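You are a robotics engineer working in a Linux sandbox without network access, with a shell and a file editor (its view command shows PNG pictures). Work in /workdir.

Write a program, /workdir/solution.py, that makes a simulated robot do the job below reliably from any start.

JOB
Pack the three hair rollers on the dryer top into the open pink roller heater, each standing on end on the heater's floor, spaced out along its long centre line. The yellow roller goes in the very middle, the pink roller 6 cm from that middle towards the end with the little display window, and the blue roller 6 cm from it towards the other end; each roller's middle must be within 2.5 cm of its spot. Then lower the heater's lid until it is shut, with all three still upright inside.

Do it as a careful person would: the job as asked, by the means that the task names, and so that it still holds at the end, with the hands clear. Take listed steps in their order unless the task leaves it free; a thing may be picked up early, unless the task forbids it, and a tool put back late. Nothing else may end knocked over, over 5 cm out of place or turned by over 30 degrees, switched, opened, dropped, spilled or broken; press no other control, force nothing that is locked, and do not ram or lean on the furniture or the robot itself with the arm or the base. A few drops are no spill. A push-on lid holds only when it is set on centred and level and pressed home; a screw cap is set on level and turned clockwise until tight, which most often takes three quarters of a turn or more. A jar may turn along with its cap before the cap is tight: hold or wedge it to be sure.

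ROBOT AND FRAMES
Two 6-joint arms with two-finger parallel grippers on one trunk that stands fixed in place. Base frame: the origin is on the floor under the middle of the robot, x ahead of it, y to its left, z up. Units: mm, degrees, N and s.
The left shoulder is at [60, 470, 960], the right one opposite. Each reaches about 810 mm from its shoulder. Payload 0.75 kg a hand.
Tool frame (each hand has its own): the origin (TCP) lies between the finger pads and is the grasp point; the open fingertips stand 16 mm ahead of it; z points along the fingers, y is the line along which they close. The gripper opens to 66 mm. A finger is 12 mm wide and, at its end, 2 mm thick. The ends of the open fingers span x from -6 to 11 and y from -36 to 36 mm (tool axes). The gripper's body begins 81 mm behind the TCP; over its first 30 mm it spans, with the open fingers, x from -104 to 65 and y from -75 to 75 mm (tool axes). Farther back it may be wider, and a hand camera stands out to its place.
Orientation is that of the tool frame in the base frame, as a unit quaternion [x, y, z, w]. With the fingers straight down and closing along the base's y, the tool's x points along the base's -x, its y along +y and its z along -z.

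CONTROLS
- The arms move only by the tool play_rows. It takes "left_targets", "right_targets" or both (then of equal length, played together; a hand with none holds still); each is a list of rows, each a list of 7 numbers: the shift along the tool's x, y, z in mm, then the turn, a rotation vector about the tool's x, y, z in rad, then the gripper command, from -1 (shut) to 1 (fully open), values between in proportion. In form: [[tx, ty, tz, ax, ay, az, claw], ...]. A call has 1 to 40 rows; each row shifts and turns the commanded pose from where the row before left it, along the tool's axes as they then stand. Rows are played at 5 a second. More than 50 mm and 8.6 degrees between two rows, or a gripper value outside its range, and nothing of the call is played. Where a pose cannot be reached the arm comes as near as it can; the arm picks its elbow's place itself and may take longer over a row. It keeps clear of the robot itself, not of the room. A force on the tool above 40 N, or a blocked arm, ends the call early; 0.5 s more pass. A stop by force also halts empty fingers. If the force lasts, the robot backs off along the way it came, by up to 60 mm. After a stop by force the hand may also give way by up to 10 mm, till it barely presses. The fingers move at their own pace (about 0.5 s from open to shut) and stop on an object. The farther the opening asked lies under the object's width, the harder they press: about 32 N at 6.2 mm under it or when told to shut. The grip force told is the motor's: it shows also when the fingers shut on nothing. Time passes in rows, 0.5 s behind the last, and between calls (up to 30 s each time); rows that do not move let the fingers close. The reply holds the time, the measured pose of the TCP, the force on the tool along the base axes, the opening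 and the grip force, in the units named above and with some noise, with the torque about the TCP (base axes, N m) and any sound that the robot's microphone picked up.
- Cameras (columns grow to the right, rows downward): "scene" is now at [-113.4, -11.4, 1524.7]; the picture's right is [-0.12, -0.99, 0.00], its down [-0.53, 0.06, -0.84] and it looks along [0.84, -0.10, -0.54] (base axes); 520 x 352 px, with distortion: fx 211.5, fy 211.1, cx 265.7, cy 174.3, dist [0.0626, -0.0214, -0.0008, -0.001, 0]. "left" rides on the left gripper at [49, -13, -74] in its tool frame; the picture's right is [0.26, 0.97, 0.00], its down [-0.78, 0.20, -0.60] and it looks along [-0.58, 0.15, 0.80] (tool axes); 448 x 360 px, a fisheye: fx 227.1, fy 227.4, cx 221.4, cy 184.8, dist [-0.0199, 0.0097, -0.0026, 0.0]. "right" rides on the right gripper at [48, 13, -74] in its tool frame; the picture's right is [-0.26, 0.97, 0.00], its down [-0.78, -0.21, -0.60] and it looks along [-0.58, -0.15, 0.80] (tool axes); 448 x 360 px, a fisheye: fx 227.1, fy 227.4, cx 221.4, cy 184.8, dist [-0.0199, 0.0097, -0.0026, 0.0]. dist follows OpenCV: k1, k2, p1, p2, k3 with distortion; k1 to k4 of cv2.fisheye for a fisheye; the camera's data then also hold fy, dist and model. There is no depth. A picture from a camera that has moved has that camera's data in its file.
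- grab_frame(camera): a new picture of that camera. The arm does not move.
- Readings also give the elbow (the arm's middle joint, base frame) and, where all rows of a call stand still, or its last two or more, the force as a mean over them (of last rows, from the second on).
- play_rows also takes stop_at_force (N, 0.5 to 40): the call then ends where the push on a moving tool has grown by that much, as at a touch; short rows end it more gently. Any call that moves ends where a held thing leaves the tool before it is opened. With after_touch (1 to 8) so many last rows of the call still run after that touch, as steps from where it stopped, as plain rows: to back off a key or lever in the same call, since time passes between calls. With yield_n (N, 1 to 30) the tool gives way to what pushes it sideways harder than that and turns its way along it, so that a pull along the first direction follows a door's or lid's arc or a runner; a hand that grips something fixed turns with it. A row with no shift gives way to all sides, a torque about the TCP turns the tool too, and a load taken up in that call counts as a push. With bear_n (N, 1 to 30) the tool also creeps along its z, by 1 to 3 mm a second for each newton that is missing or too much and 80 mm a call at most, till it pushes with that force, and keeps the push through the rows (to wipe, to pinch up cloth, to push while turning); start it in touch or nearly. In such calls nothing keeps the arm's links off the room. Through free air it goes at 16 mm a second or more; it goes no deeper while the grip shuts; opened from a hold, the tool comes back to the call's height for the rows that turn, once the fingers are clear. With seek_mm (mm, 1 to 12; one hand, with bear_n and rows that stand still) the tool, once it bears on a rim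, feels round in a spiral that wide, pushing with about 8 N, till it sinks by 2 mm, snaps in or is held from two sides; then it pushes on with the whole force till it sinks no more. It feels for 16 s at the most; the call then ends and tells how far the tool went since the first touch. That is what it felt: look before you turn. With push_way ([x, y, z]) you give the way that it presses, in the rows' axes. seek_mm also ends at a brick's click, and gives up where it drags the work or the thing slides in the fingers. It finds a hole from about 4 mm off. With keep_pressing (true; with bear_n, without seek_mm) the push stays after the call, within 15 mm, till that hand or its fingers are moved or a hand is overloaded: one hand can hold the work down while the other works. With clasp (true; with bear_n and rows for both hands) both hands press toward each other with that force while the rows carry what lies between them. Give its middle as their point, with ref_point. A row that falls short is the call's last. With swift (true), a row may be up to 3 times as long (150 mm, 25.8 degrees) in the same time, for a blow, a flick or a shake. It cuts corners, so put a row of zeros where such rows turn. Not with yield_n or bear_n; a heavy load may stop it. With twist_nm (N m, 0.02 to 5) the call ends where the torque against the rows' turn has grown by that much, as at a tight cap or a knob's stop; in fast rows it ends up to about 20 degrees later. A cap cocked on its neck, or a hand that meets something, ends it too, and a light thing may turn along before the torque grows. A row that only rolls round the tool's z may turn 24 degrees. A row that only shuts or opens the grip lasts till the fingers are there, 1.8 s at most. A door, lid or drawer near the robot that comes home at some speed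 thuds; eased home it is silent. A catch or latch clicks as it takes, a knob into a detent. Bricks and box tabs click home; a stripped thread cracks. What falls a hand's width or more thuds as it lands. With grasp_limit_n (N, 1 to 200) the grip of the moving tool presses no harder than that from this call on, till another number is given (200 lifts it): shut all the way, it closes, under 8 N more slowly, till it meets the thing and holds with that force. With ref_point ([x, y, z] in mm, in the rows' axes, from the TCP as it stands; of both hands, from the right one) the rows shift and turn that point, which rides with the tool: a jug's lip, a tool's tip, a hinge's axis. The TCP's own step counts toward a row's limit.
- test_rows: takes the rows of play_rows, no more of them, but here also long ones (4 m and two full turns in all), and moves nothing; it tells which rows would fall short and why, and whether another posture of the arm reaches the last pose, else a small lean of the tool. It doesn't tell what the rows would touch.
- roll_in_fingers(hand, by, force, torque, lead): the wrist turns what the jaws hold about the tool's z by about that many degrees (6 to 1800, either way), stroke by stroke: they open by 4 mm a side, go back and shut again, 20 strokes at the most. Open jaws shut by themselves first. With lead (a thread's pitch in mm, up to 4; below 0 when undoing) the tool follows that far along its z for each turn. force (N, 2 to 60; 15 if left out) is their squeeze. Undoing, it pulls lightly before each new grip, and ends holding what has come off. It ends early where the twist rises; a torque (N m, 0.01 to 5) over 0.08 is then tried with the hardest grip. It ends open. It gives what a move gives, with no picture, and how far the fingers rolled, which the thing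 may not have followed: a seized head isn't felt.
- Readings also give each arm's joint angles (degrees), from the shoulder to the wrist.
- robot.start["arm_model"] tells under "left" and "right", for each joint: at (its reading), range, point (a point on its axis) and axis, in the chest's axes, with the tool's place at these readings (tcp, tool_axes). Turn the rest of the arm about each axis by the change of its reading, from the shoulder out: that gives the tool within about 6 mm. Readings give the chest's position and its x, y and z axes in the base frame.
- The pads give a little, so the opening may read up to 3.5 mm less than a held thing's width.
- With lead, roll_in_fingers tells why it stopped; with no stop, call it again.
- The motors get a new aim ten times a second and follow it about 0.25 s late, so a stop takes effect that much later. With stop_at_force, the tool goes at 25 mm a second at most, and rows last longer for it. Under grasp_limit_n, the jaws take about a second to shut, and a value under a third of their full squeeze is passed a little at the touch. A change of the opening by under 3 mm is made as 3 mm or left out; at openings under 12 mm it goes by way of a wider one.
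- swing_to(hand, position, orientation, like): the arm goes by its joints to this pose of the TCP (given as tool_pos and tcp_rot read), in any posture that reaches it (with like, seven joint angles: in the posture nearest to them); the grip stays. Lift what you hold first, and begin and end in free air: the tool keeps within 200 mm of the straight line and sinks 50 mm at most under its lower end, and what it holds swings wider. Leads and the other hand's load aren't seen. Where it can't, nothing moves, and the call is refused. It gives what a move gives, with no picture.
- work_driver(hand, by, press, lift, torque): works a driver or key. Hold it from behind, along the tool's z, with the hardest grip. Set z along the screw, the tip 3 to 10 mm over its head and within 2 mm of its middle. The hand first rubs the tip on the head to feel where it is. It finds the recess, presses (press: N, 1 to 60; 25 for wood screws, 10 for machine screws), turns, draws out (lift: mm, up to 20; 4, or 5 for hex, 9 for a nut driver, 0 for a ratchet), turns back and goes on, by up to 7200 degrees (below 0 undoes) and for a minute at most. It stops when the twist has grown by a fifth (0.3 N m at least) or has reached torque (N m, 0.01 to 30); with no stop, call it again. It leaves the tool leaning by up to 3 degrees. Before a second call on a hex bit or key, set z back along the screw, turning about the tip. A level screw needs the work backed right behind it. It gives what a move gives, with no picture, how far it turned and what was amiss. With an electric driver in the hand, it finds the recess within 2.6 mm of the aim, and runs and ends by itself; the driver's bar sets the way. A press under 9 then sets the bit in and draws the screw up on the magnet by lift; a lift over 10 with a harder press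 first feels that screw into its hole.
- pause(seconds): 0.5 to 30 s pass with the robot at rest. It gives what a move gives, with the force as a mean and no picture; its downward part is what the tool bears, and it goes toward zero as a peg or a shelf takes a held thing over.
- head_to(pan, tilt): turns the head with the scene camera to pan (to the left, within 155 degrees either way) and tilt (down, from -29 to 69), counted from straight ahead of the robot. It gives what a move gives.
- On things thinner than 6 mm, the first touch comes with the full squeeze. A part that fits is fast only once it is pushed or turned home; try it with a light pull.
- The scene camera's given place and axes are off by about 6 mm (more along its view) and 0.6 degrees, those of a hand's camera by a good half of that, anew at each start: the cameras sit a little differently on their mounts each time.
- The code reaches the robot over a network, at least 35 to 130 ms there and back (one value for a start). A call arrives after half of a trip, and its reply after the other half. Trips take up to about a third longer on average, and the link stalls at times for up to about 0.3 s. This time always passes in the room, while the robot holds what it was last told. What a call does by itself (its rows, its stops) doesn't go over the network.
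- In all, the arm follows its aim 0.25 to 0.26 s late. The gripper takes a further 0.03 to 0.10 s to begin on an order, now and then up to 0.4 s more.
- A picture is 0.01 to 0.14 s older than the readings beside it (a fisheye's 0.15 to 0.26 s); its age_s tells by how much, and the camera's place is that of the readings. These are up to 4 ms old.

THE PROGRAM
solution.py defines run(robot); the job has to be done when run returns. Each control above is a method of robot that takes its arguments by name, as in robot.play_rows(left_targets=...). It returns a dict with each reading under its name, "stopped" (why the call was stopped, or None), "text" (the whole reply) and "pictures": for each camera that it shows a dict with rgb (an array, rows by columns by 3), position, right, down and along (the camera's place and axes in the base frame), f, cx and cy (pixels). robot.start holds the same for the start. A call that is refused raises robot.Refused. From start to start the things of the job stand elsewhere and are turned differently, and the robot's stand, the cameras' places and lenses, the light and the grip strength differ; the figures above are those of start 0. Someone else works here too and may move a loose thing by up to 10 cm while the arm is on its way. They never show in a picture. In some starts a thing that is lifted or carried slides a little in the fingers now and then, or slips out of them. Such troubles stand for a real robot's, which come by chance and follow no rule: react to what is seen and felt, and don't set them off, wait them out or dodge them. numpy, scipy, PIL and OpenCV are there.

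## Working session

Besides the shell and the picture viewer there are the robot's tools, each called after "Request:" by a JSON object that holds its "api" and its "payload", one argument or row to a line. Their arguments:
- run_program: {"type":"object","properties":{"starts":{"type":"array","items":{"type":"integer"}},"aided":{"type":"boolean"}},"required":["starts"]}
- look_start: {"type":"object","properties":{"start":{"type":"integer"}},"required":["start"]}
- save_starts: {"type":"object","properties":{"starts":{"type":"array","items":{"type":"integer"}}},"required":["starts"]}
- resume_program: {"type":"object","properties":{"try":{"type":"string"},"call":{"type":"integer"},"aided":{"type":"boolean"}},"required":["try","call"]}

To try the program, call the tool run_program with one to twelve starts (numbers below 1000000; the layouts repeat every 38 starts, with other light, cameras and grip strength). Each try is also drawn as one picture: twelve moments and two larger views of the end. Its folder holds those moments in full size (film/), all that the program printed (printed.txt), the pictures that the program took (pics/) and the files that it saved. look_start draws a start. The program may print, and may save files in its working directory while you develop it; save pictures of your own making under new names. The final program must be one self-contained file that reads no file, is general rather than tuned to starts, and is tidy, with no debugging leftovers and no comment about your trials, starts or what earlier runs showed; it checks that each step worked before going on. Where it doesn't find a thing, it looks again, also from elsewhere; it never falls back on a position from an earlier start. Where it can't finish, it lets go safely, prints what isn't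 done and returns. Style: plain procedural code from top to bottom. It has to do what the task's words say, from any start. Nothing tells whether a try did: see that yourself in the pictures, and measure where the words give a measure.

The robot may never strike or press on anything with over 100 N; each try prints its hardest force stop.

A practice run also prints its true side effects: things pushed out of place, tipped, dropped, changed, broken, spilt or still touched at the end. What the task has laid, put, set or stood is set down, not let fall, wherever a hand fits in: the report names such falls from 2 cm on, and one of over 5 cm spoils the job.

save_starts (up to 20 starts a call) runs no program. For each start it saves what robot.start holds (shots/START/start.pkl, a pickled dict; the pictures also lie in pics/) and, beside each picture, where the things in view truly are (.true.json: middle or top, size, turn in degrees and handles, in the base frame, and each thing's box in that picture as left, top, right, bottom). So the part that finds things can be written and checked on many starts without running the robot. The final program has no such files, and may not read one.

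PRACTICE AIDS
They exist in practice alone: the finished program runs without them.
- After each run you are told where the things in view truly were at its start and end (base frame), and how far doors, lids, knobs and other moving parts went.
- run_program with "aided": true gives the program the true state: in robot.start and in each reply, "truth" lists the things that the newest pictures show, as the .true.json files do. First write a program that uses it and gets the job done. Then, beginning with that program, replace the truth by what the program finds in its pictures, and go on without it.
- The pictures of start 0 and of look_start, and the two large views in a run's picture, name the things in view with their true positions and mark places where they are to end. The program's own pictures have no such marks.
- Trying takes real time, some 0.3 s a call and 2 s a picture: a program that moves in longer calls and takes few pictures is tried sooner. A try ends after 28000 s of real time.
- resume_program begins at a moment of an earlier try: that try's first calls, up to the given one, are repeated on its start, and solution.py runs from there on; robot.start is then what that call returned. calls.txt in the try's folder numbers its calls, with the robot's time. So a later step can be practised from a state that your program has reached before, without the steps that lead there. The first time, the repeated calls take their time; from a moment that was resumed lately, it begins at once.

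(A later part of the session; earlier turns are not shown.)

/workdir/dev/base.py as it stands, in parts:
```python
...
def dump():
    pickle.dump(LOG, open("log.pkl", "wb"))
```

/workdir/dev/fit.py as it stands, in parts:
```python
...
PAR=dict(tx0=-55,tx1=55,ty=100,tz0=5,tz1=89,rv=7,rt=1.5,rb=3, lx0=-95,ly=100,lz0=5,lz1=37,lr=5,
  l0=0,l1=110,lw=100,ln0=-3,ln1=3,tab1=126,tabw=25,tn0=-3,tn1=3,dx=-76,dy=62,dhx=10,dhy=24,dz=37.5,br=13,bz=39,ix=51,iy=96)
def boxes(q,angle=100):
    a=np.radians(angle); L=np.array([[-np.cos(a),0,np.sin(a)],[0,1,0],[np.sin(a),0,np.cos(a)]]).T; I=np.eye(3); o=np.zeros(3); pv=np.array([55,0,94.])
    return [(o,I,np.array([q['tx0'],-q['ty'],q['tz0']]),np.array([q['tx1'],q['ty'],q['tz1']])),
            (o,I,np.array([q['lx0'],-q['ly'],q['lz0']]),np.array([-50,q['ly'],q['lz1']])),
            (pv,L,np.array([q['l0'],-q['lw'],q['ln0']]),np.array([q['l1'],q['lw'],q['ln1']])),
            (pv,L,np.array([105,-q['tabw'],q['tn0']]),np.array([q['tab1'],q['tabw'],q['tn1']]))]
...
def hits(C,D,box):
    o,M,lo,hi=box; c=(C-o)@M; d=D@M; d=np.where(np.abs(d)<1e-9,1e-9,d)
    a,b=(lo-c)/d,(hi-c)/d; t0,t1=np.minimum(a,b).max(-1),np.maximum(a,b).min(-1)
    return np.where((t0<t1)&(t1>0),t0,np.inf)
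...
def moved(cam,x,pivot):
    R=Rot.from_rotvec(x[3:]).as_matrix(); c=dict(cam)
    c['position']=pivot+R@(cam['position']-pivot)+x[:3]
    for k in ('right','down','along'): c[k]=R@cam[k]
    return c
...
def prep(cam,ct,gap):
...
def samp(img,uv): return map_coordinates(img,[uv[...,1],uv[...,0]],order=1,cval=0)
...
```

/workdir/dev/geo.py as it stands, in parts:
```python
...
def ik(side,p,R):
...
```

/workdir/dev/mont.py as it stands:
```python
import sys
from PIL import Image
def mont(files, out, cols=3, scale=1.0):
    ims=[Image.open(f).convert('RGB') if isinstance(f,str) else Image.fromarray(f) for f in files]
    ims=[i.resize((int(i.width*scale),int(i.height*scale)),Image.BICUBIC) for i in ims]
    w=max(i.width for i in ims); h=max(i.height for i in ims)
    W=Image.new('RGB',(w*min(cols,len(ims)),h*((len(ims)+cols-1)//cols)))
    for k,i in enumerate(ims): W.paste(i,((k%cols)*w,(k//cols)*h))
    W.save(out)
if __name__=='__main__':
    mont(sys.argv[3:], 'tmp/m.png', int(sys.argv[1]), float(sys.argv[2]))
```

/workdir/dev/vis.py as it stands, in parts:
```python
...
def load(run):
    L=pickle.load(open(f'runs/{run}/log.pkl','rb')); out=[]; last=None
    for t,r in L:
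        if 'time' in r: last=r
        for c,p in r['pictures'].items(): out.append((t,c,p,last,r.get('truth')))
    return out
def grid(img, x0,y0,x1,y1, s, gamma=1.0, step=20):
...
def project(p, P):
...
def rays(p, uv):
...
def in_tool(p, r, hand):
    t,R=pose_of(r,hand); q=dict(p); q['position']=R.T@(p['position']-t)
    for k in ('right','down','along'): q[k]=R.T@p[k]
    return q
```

```bash
cd /workdir; cat > dev/err.py <<'EOF'
import sys; sys.path.insert(0,'dev')
from fit import *; import pickle
from geo import ik
from scipy.optimize import least_squares
np.set_printoptions(precision=1,suppress=True,linewidth=200)
D=pickle.load(open('tmp/D2.pkl','rb')); W0=np.diag([1/8]*3+[1/.07]*3)
def axes(side,q):
    q=np.radians(q); S=np.array([60,470*side,960.]); az=q[0]; h=np.array([np.cos(az),np.sin(az),0]); y=np.array([-np.sin(az),np.cos(az),0]); Z=np.array([0,0,1.])
    u=q[1]+np.radians(11.31); E=S+305.9*(np.sin(u)*h+np.cos(u)*Z); f=q[1]+q[2]; fx=np.sin(f)*h+np.cos(f)*Z; W=E+300*fx; fz=np.cross(fx,y)
    py=np.cos(q[3])*y+np.sin(q[3])*fz; z=np.cos(q[4])*fx+np.sin(q[4])*np.cross(py,fx)
    return np.array([S,S,E,W,W,W]),np.array([Z,y,y,fx,py,z])
def jac(d,sag):
    side=1 if d['hand']=='left' else -1; p=d['tcp']+d['H']; q,_=ik(side,p,d['R']); P,A=axes(side,q)
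    J=np.vstack([np.cross(A,p-P).T,A.T])
    c=d['cam']['position']+d['H']; R=d['R']
    Jc=np.zeros((6,6)); Jc[:3,:3]=R; Jc[3:,3:]=R; Jc[:3,3:]=np.cross(R.T,p-c).T
    g=p-100*R[:,2]; lev=np.cross(g-P,[0,0,-1.]); tau=(lev*A).sum(1)/500
    return np.hstack([J,Jc,(J*tau)[:,1:5]]) if sag else np.hstack([J,Jc])
for sag in (0,1):
  tot=[]
  for run in sorted({d['run'] for d in D}):
    for hand in ('right','left'):
        S=[d for d in D if d['run']==run and d['hand']==hand]
        if not S: continue
        sd=np.r_[np.radians([1,1,1.5,3,3,3]),3,3,3,np.radians([.35]*3),np.radians([1,1,2,2])][:12+4*sag]
        A=np.diag(1/sd**2); b=np.zeros(len(sd)); M=[]
        for d in S:
            Hs=np.linalg.inv(d['cov']); I=Hs-W0@W0; J=jac(d,sag); A+=J.T@I@J; b+=J.T@Hs@d['x']; M.append((J,I,Hs@d['x']))
        th=np.linalg.solve(A,b)
        chi=[(J@th-d['x'])@I@(J@th-d['x']) for d,(J,I,_) in zip(S,M)]
        e=[np.linalg.norm((J@th-d['x'])[:3]) for d,(J,I,_) in zip(S,M) if np.trace(d['cov'][:3,:3])<9]
        tot+=chi
        print(run[4:],hand[0],'dq',np.degrees(th[:6]),'cam',th[6:9],np.degrees(th[9:]),'chi %.1f'%np.mean(chi),'mm',np.round(np.mean(e),1),np.round(np.max(e),1))
  print(np.mean(tot))
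EOF
python3 dev/err.py
```

```text
start0 r dq [ 0.5  0.1 -0.  -1.  -0.3 -1.1] cam [ 4.1  2.7 -3.4] [ 0.3 -0.1 -0. ] chi 2.1 mm 1.2 2.0
start1 r dq [ 0.1  0.3 -0.2 -0.8  0.9  1.7] cam [-0.9  0.8  1.1] [0.2 0.2 0. ] chi 2.4 mm 0.9 1.8
start1 l dq [-0.1  0.5 -0.1  1.6  1.7  2.8] cam [-4.4  2.1  0.7] [0.1 0.1 0. ] chi 0.9 mm 1.5 2.0
start14 r dq [ 0.8 -0.4  0.1 -0.7 -1.5 -1.4] cam [ 6.6  1.8 -0.7] [ 0.  -0.4 -0. ] chi 6.0 mm 1.1 2.6
start14 l dq [-1.  -0.1 -0.2  3.2  0.4 -1.1] cam [-3.2  1.8  3. ] [-0.1  0.5 -0. ] chi 2.0 mm 0.7 1.2
start20 r dq [ 1.4  0.2 -0.  -3.8 -0.2  4.7] cam [-0.4 -0.1 -2.2] [ 0.2 -0.2  0.1] chi 3.7 mm 0.8 1.2
start20 l dq [ 0.8 -0.3  0.2 -2.5 -0.6 -0.3] cam [ 4.2  2.1 -0.6] [-0.  -0.1 -0. ] chi 0.8 mm 0.8 1.0
start7 r dq [-1.3  0.5 -0.4  2.2  3.3  2.2] cam [-7.4 -1.2  0.1] [-0.5  0.5  0. ] chi 5.8 mm 1.3 1.7
start7 l dq [ 0.6 -0.2  0.4 -1.6 -0.3 -1.1] cam [ 7.9  2.  -3.6] [ 0.1 -0.  -0.1] chi 1.6 mm 0.7 1.5
start8 r dq [-0.2  0.2 -0.4  0.9  0.4  3. ] cam [ 1.4  1.2 -0.8] [ 0.1 -0.1  0. ] chi 10.7 mm 1.3 2.2
start8 l dq [-0.9 -0.3  0.1  1.7 -1.1  2.1] cam [ 4.8 -1.8 -2.6] [-0.2 -0.3  0. ] chi 2.8 mm 1.0 1.8
start9 r dq [ 0.1  0.1  0.3 -0.5  0.2 -3.5] cam [-7.4 -2.1 -1. ] [ 0.1 -0.  -0. ] chi 1.3 mm 0.7 0.9
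start9 l dq [ 0.8 -0.5  0.1 -2.9 -0.8 -1.1] cam [-0.3  6.9  6.7] [-0.  -0.3 -0.1] chi 9.9 mm 1.2 2.4
4.066962390347921
start0 r dq [ 0.5 -0.  -0.  -1.  -0.4 -1.1] cam [ 4.   2.8 -3.4] [ 0.3  0.  -0.   0.1  0.1 -0.5  0.5] chi 2.0 mm 1.2 1.9
start1 r dq [ 0.1  0.8 -0.3 -0.8  1.   1.7] cam [-0.1  0.5  1.2] [ 0.1  0.1  0.  -0.4 -0.2 -0.5  1. ] chi 1.5 mm 0.7 1.5
start1 l dq [-0.1  0.5 -0.1  1.6  1.6  2.8] cam [-4.2  2.   0.7] [ 0.1  0.1  0.   0.  -0.  -0.5  0.1] chi 0.9 mm 1.5 2.0
start14 r dq [ 0.7 -0.7  0.9 -0.7 -1.6 -1.3] cam [ 5.5  2.4 -1.8] [ 0.  -0.4 -0.   0.2 -0.6  0.7 -2.4] chi 3.5 mm 0.8 1.7
start14 l dq [-1.   0.1 -0.6  3.2  0.5 -1.1] cam [-3.   1.9  3.3] [-0.1  0.3 -0.  -0.2  0.3  1.2  0.9] chi 1.6 mm 0.7 1.0
start20 r dq [ 1.4  0.3 -0.7 -3.7 -0.1  4.7] cam [-0.1 -0.2 -1.5] [ 0.2 -0.2  0.1 -0.1  0.7  0.9  1.3] chi 2.5 mm 0.8 1.0
start20 l dq [ 0.8 -0.4  0.2 -2.5 -0.6 -0.3] cam [ 4.   2.2 -0.6] [-0.  -0.2 -0.  -0.   0.1  0.5 -0.1] chi 0.8 mm 0.8 1.0
start7 r dq [-1.3  1.1 -0.9  2.2  3.5  2.1] cam [-6.5 -1.1  0.3] [-0.4  0.3  0.  -0.4  0.1  0.3  1.1] chi 5.2 mm 1.2 1.3
start7 l dq [ 0.6 -0.4  0.5 -1.6 -0.4 -1.2] cam [ 7.7  2.  -3.7] [ 0.1  0.1 -0.1  0.1 -0.  -0.5 -0.5] chi 1.5 mm 0.6 1.4
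start8 r dq [-0.2 -0.  -0.   1.   0.4  3. ] cam [-0.   1.  -0.7] [ 0.1 -0.2  0.   0.1 -0.1  2.5  0.4] chi 9.9 mm 1.3 2.3
start8 l dq [-0.9 -0.4  0.6  1.7 -1.2  2.1] cam [ 4.3 -2.2 -3. ] [-0.2 -0.3  0.   0.1 -0.4  0.7 -1.1] chi 1.8 mm 0.8 1.3
start9 r dq [ 0.1  0.5 -0.3 -0.6  0.3 -3.5] cam [-5.8 -1.8 -1.1] [ 0.1  0.  -0.  -0.2  0.2 -2.1  0.4] chi 0.6 mm 0.6 0.9
start9 l dq [ 0.9 -1.2  1.3 -2.9 -1.1 -1.1] cam [-1.7  6.2  5.8] [-0.  -0.1 -0.1  0.4 -0.8  0.4 -3.8] chi 3.2 mm 0.6 1.0
2.6773923396315835
```

```bash
cd /workdir; cat > dev/fing.py <<'EOF'
import sys; sys.path.insert(0,'dev')
from fit import *; import pickle
from mont import mont
np.set_printoptions(precision=1,suppress=True,linewidth=200)
S=[]
for s in range(38):
    d=pickle.load(open(f'shots/{s}/start.pkl','rb'))
    for h in ('left','right'): S.append((s,h,in_tool(d['pictures'][h],d,h),d[h+'_finger_gap']))
D=pickle.load(open('tmp/D2.pkl','rb'))
for d in D: S.append((int(d['run'].split('start')[1]),d['hand'],d['ct'],d['gap']))
# lines: lower outer edge, upper inner edge ; (x,y) at z=14 and z=-26
th=np.array([6.5,2.5,16,20, -5.5,0.5,-18,4.])
Z0,Z1=14,-26; ts=np.linspace(0.05,1,12)
def model(th,gap):
    P=[];T=[];I=[]
    for s in (-1,1):
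        for k in (0,1):
            a=np.array([th[4*k],s*(gap/2+th[4*k+1]),Z0]); b=np.array([th[4*k+2],s*(gap/2+th[4*k+3]),Z1])
            for t in ts: P.append(a+t*(b-a)); T.append((b-a)/50); I.append([-2,s*(gap/2+10),-20])
    return np.array(P),np.array(T),np.array(I)
def meas(cam,gap,L,th,rng):
    P,T,I=model(th,gap); uv=project(cam,P); t=project(cam,P+T)-uv; n=np.stack([-t[:,1],t[:,0]],1); n/=np.linalg.norm(n,axis=1)[:,None]
    n*=np.sign((n*(uv-project(cam,I))).sum(1))[:,None]
    s=np.arange(-rng-1,rng+1.01,0.5); prof=samp(L,uv[:,None]+n[:,None]*s[None,:,None]); g=(prof[:,4:]-prof[:,:-4])/(0.5*prof[:,4:]+0.5*prof[:,:-4]+60); s=s[2:-2]
    k=np.clip(np.argmax(g,1),1,len(s)-2); r=np.arange(len(k)); a,b,c=g[r,k-1],g[r,k],g[r,k+1]; d=s[k]+0.5*np.clip(0.5*(a-c)/np.minimum(a-2*b+c,-1e-6),-1,1)
    return uv+n*d[:,None],n,np.clip((b-0.1)/0.15,0,1)
keys=sorted({(s,h) for s,h,_,_ in S}); X={k:np.zeros(6) for k in keys}
Ls=[cv2.GaussianBlur(c['rgb'].astype(np.float32).mean(2),(0,0),0.8) for _,_,c,_ in S]
eps=np.array([.05]*3+[1e-3]*3); W=np.diag([1/2.5**2]*3+[1/np.radians(.25)**2]*3); th0=th.copy()
for it,(rng,sig) in enumerate([(25,10),(20,6),(12,4),(8,3),(5,2),(4,1),(3,1),(3,.7),(3,.7),(3,.7)]):
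    A={k:W.copy() for k in keys}; B={k:np.zeros((6,8)) for k in keys}; G={k:W@X[k] for k in keys}; SS=np.eye(8)/9; bb=(th-th0)/9; res=[]
    for (s,h,c,gap),L in zip(S,Ls):
        if gap<20: continue
        k=(s,h); x=X[k]; tg,n,wt=meas(moved(c,x,c['position']),gap,L,th,rng)
        f=lambda x,th:((project(moved(c,x,c['position']),model(th,gap)[0])-tg)*n).sum(1)
        r=f(x,th); J=np.stack([(f(x+np.eye(6)[i]*eps[i],th)-r)/eps[i] for i in range(6)],1); K=np.stack([(f(x,th+np.eye(8)[i]*.05)-r)/.05 for i in range(8)],1)
        w=wt/(1+(r/sig)**2)**2/(2*sig)**2
        A[k]+=J.T@(J*w[:,None]); B[k]+=J.T@(K*w[:,None]); G[k]+=J.T@(w*r); SS+=K.T@(K*w[:,None]); bb+=K.T@(w*r); res.append(r[wt>.3])
    for k in keys: Ai=np.linalg.inv(A[k]); SS-=B[k].T@Ai@B[k]; bb-=B[k].T@Ai@G[k]
    dth=-np.linalg.solve(SS,bb); th=th+dth
    for k in keys: X[k]=X[k]-np.linalg.solve(A[k],G[k]+B[k]@dth)
    res=np.concatenate(res); print(it,np.median(np.abs(res)).round(2),np.mean(np.abs(res)<1).round(2),th)
XX=np.array([X[k] for k in keys]); print('mean',XX.mean(0)[:3],'sd',XX.std(0)[:3],np.degrees(XX.std(0)[3:]),'max',np.abs(XX).max(0)[:3])
for s in (0,1,14,20,7,8,9):
    for h in ('right','left'): print(s,h,X[s,h][:3],np.sqrt(np.diag(np.linalg.inv(A[s,h])))[:3],end=' | ')
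    print()
pickle.dump(X,open('tmp/mount.pkl','wb'))
ims=[]
for s,h,c,gap in [S[i] for i in (0,3,15,18,90,120)]:
    im=cv2.resize((255*(c['rgb']/255.)**.6).astype(np.uint8)[100:280,60:360],None,fx=2,fy=2,interpolation=cv2.INTER_CUBIC); cc=moved(c,X[s,h],c['position'])
    for u in project(cc,model(th,gap)[0]): cv2.circle(im,tuple(((u-[60,100]+.5)*2).astype(int)),1,(0,255,0),-1)
    for u in project(cc,[(x,sg*(gap/2+1),z) for x in (-5.5,5.5) for sg in (-1,1) for z in (16,)]): cv2.circle(im,tuple(((u-[60,100]+.5)*2).astype(int)),1,(255,0,0),-1)
    ims.append(im)
mont(ims,'tmp/a.png',3,1)
EOF
python3 dev/fing.py
```

```text
0 4.51 0.1 [  7.8   3.   16.1  20.5  -4.6   0.8 -17.6   4.3]
1 1.18 0.45 [  8.    3.1  16.2  20.3  -3.6   0.6 -17.3   4.3]
2 0.64 0.67 [  8.1   3.1  16.2  20.3  -3.1   0.5 -17.1   4.3]
3 0.47 0.79 [  8.1   3.   16.1  20.3  -2.9   0.4 -16.9   4.3]
4 0.4 0.85 [  8.1   3.   16.1  20.3  -2.8   0.4 -16.8   4.2]
5 0.35 0.9 [  8.    3.1  16.1  20.4  -2.7   0.3 -16.8   4.2]
6 0.29 0.92 [  8.    3.1  16.1  20.4  -2.7   0.3 -16.8   4.2]
7 0.28 0.92 [  8.    3.2  16.1  20.5  -2.7   0.3 -16.9   4.2]
8 0.26 0.93 [  8.    3.2  16.1  20.5  -2.7   0.3 -16.9   4.2]
9 0.25 0.93 [  8.    3.3  16.   20.5  -2.7   0.3 -16.9   4.2]
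mean [-0.   0.3  0. ] sd [2.2 1.8 1.9] [0.1 0.  0.1] max [7.5 5.5 6.2]
0 right [ 3.   1.6 -2.7] [0.2 0.4 0.3] | 0 left [ 2.8  0.9 -2.8] [0.3 0.5 0.7] | 
1 right [1.5 0.3 3.1] [0.2 0.3 0.4] | 1 left [-0.8  1.6  0.3] [0.3 0.4 0.5] | 
14 right [ 2.6  2.3 -1.4] [0.3 0.4 0.4] | 14 left [-2.   2.1  1.6] [0.2 0.3 0.4] | 
20 right [ 0.3 -1.1 -2.6] [0.2 0.3 0.4] | 20 left [1.5 2.5 0.5] [0.3 0.4 0.5] | 
7 right [-1.9  2.   1.9] [0.2 0.3 0.4] | 7 left [ 7.5  1.7 -2.6] [0.3 0.4 0.4] | 
8 right [0.6 2.8 1.6] [0.2 0.3 0.4] | 8 left [ 1.7 -1.8 -2.3] [0.2 0.3 0.4] | 
9 right [-5.4 -2.4 -0.7] [0.2 0.3 0.4] | 9 left [-4.   5.5  6.2] [0.2 0.3 0.3] | 
```

View /workdir/tmp/a.png

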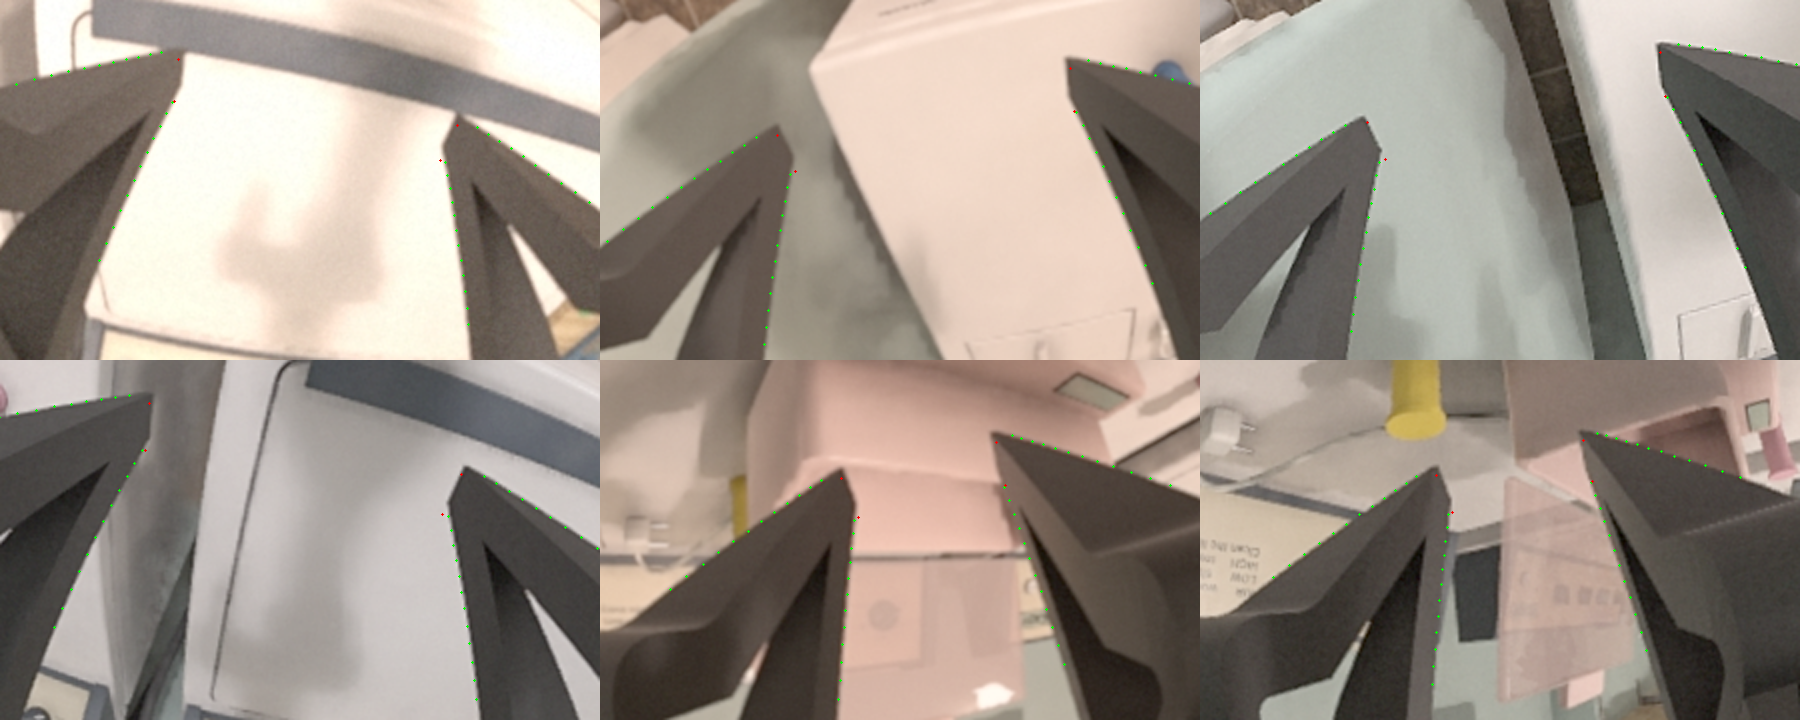

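```bash
cd /workdir; python3 - <<'EOF'
import sys; sys.path.insert(0,'dev')
from fit import *; import pickle
from mont import mont
D=pickle.load(open('tmp/D2.pkl','rb'))
def rectify(d,z,x0,x1,y0,y1,s=4):
    cam=moved(d['cam'],d['x'],d['tcp']); Y,X=np.meshgrid(np.arange(y1,y0,-1/s),np.arange(x1,x0,-1/s))
    uv=project(cam,np.stack([X,Y,X*0+z],-1)).astype(np.float32); im=cv2.remap(d['cam']['rgb'],uv[...,0],uv[...,1],cv2.INTER_CUBIC)
    for hx,hy,c in((55,100,(0,0,255)),(51,96,(0,255,0)),(47,92,(255,0,0))):
        for x in np.arange(-hx,hx+1,hx/4):
            for y in (-hy,hy): cv2.circle(im,(int((y1-y)*s),int((x1-x)*s)),1,c,-1)
        for y in np.arange(-hy,hy+1,hy/6):
            for x in (-hx,hx): cv2.circle(im,(int((y1-y)*s),int((x1-x)*s)),1,c,-1)
    return im
ims=[rectify(D[i],89,-70,70,-110,110) for i in (4,37+4,13,26+4)]
mont(ims,'tmp/a.png',2,1)
ims=[]
for run,i,b in (('006_start8',4,(115,65,185,155)),('006_start9',3,(130,90,200,180)),('005_start0',-1,(190,80,260,170)),('006_start14',-3,(160,5,230,95))):
    d=[d for d in D if d['run']==run][i]; ims.append(grid(d['cam']['rgb'],*b,6,1,10))
mont(ims,'tmp/b.png',4,1)
EOF
```

```text
Traceback (most recent call last):
  File "<stdin>", line 18, in <module>
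NameError: name 'grid' is not defined
```

View /workdir/tmp/a.png

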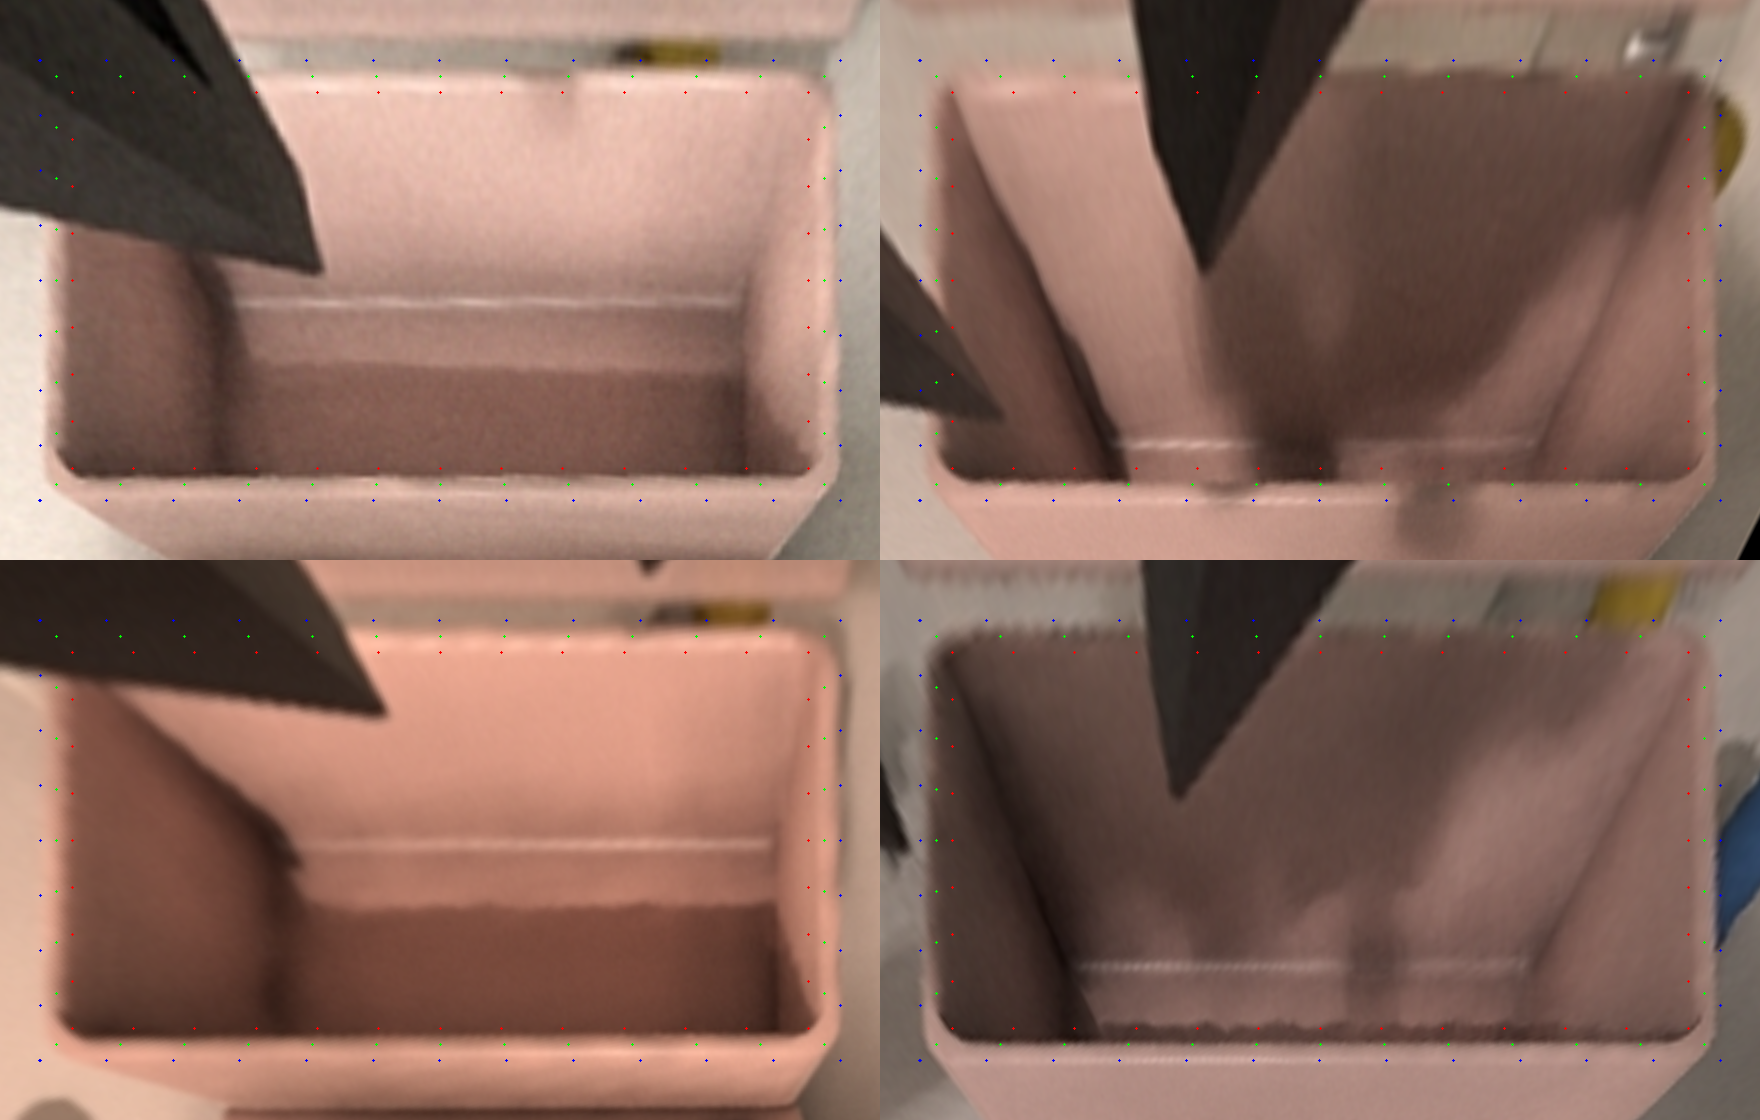

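View /workdir/tmp/b.png

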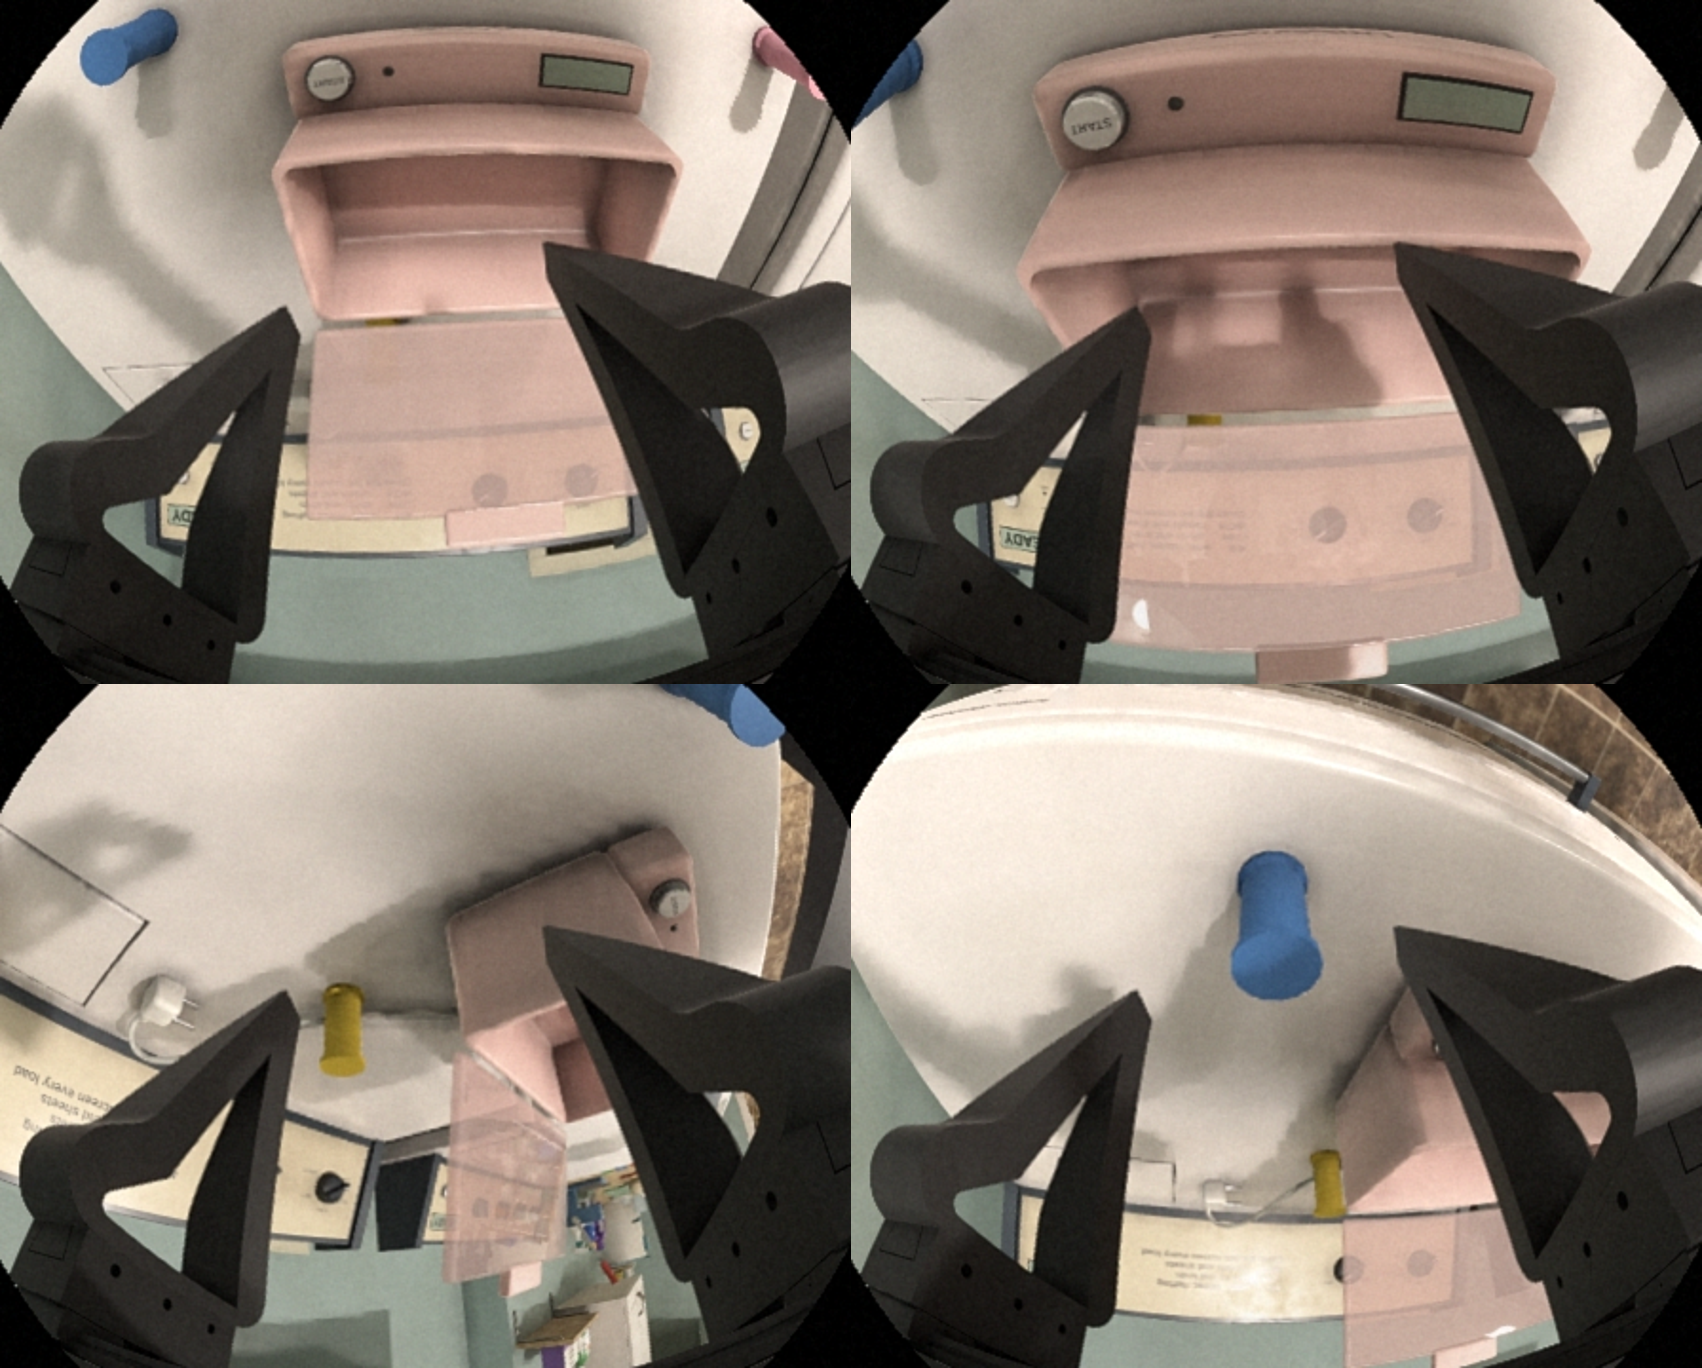

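```bash
cd /workdir; python3 - <<'EOF'
import sys; sys.path.insert(0,'dev')
from fit import *; import pickle, json
from vis import grid
from mont import mont
np.set_printoptions(precision=2,suppress=True,linewidth=200)
D=pickle.load(open('tmp/D2.pkl','rb'))
ims=[]
for run,i,b in (('006_start8',4,(115,65,185,155)),('006_start9',3,(130,90,200,180)),('005_start0',-1,(190,80,260,170)),('006_start14',-3,(160,5,230,95))):
    d=[d for d in D if d['run']==run][i]; ims.append(grid(d['cam']['rgb'],*b,4,1,10))
mont(ims,'tmp/b.png',4,1)
POS={'005_start0':[(421,104),(695,-182),(414,-295)],'006_start7':[(372,249),(654,-82),(572,-132)],'006_start14':[(399,152),(585,-132),(431,-156)],'006_start20':[(363,4),(666,-233),(505,-334)],'006_start8':[(357,166),(589,-104),(455,-145)],'006_start9':[(430,190),(656,-26),(531,-125)],'006_start1':[(395,32),(693,-188),(430,-307)]}
for run in POS:
  for hand in ('right','left'):
    out={k:[] for k in ('pink','yellow','blue','heater','inside')}; wbs=[]
    for d in D:
        if d['run']!=run or d['hand']!=hand: continue
        _,valid,wb=prep(d['cam'],d['ct'],d['gap']); cam=moved(d['cam'],d['x'],d['tcp']); wbs.append(wb)
        pts={k:np.r_[np.array(p)-d['H'][:2],35] for k,p in zip(out,POS[run])}; pts['heater']=np.array([-55,0,60]); pts['inside']=np.array([50,0,50])
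        for k,P in pts.items():
            u,v=project(cam,P).round().astype(int)
            if 3<u<444 and 3<v<356 and valid[v,u] and (k in('heater','inside') or all(np.isinf(hits(cam['position'],P-cam['position'],b)) or hits(cam['position'],P-cam['position'],b)>1 for b in boxes(PAR))):
                c=(cam['rgb'][v-2:v+3,u-2:u+3]/wb).reshape(-1,3).mean(0); out[k].append(np.r_[(c[[0,2]]-c[1])/c.max(),c.max()/255])
    if wbs: print(run[9:],hand[0],np.median(wbs,0)[[0,2]],np.std(wbs,0)[0].round(2),*[k[0]+str(np.median(v,0)) for k,v in out.items() if v])
d=pickle.load(open('shots/0/start.pkl','rb')); p=d['pictures']['scene']; H=np.array([540,-110,915])
for name,uv in (('FL',(203,261)),('FR',(411,240)),('BL',(217,173)),('BR',(344,165))):
    r=rays(p,np.array(uv,float)); print(name,(p['position']+r*(915-p['position'][2])/r[2]-H).round())
EOF
```

```text
0 r [1.07 0.93] 0.0 p[0.27 0.08 0.65] y[ 0.12 -0.55  0.51] b[-0.25  0.34  0.62] h[ 0.15 -0.03  0.61] i[ 0.15 -0.    0.79]
7 r [1.07 0.94] 0.0 p[0.3  0.08 0.48] y[ 0.11 -0.56  0.6 ] b[-0.24  0.35  0.42] h[ 0.14 -0.    0.66] i[ 0.15 -0.    0.7 ]
7 l [1.1  0.94] 0.0 p[0.28 0.09 0.52] b[-0.24  0.34  0.42] h[ 0.14 -0.01  0.59] i[ 0.14 -0.02  0.58]
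14 r [1.12 0.9 ] 0.0 p[0.3  0.09 0.53] y[ 0.12 -0.58  0.4 ] b[-0.25  0.34  0.35] h[ 0.14 -0.01  0.67] i[ 0.15 -0.01  0.66]
14 l [1.17 0.89] 0.0 p[0.26 0.09 0.67] b[-0.23  0.34  0.29] h[ 0.14 -0.01  0.63] i[ 0.18 -0.02  0.44]
20 r [1.08 0.9 ] 0.0 p[0.29 0.07 0.37] b[-0.25  0.34  0.48] h[ 0.17 -0.03  0.45] i[ 0.16 -0.02  0.58]
20 l [1.06 0.93] 0.0 p[0.28 0.09 0.55] y[ 0.13 -0.55  0.4 ] h[ 0.15 -0.03  0.41] i[ 0.14 -0.02  0.54]
8 r [1.14 0.9 ] 0.0 p[0.31 0.08 0.51] y[ 0.12 -0.57  0.48] b[-0.25  0.34  0.4 ] h[ 0.14 -0.    0.74] i[ 0.14 -0.01  0.73]
8 l [1.06 0.95] 0.0 p[0.29 0.08 0.48] b[-0.25  0.34  0.33] h[ 0.14 -0.01  0.6 ] i[ 0.18 -0.02  0.43]
9 r [1.03 0.99] 0.0 p[0.31 0.09 0.45] y[ 0.1  -0.53  0.37] b[-0.26  0.35  0.4 ] h[0.14 0.   0.7 ] i[0.15 0.   0.69]
9 l [1.07 0.97] 0.0 p[0.28 0.09 0.55] y[ 0.13 -0.54  0.42] b[-0.24  0.35  0.35] h[ 0.14 -0.01  0.57] i[ 0.15 -0.01  0.56]
1 r [1.21 0.87] 0.0 p[0.01 0.02 0.76] b[-0.24  0.34  0.46] h[ 0.16 -0.03  0.54] i[ 0.15 -0.01  0.69]
1 l [1.04 0.96] 0.0 p[0.3  0.08 0.51] i[ 0.14 -0.    0.8 ]
FL [-197.  248.    0.]
FR [-195. -476.    0.]
BL [344. 243.   0.]
BR [ 344. -475.    0.]
```

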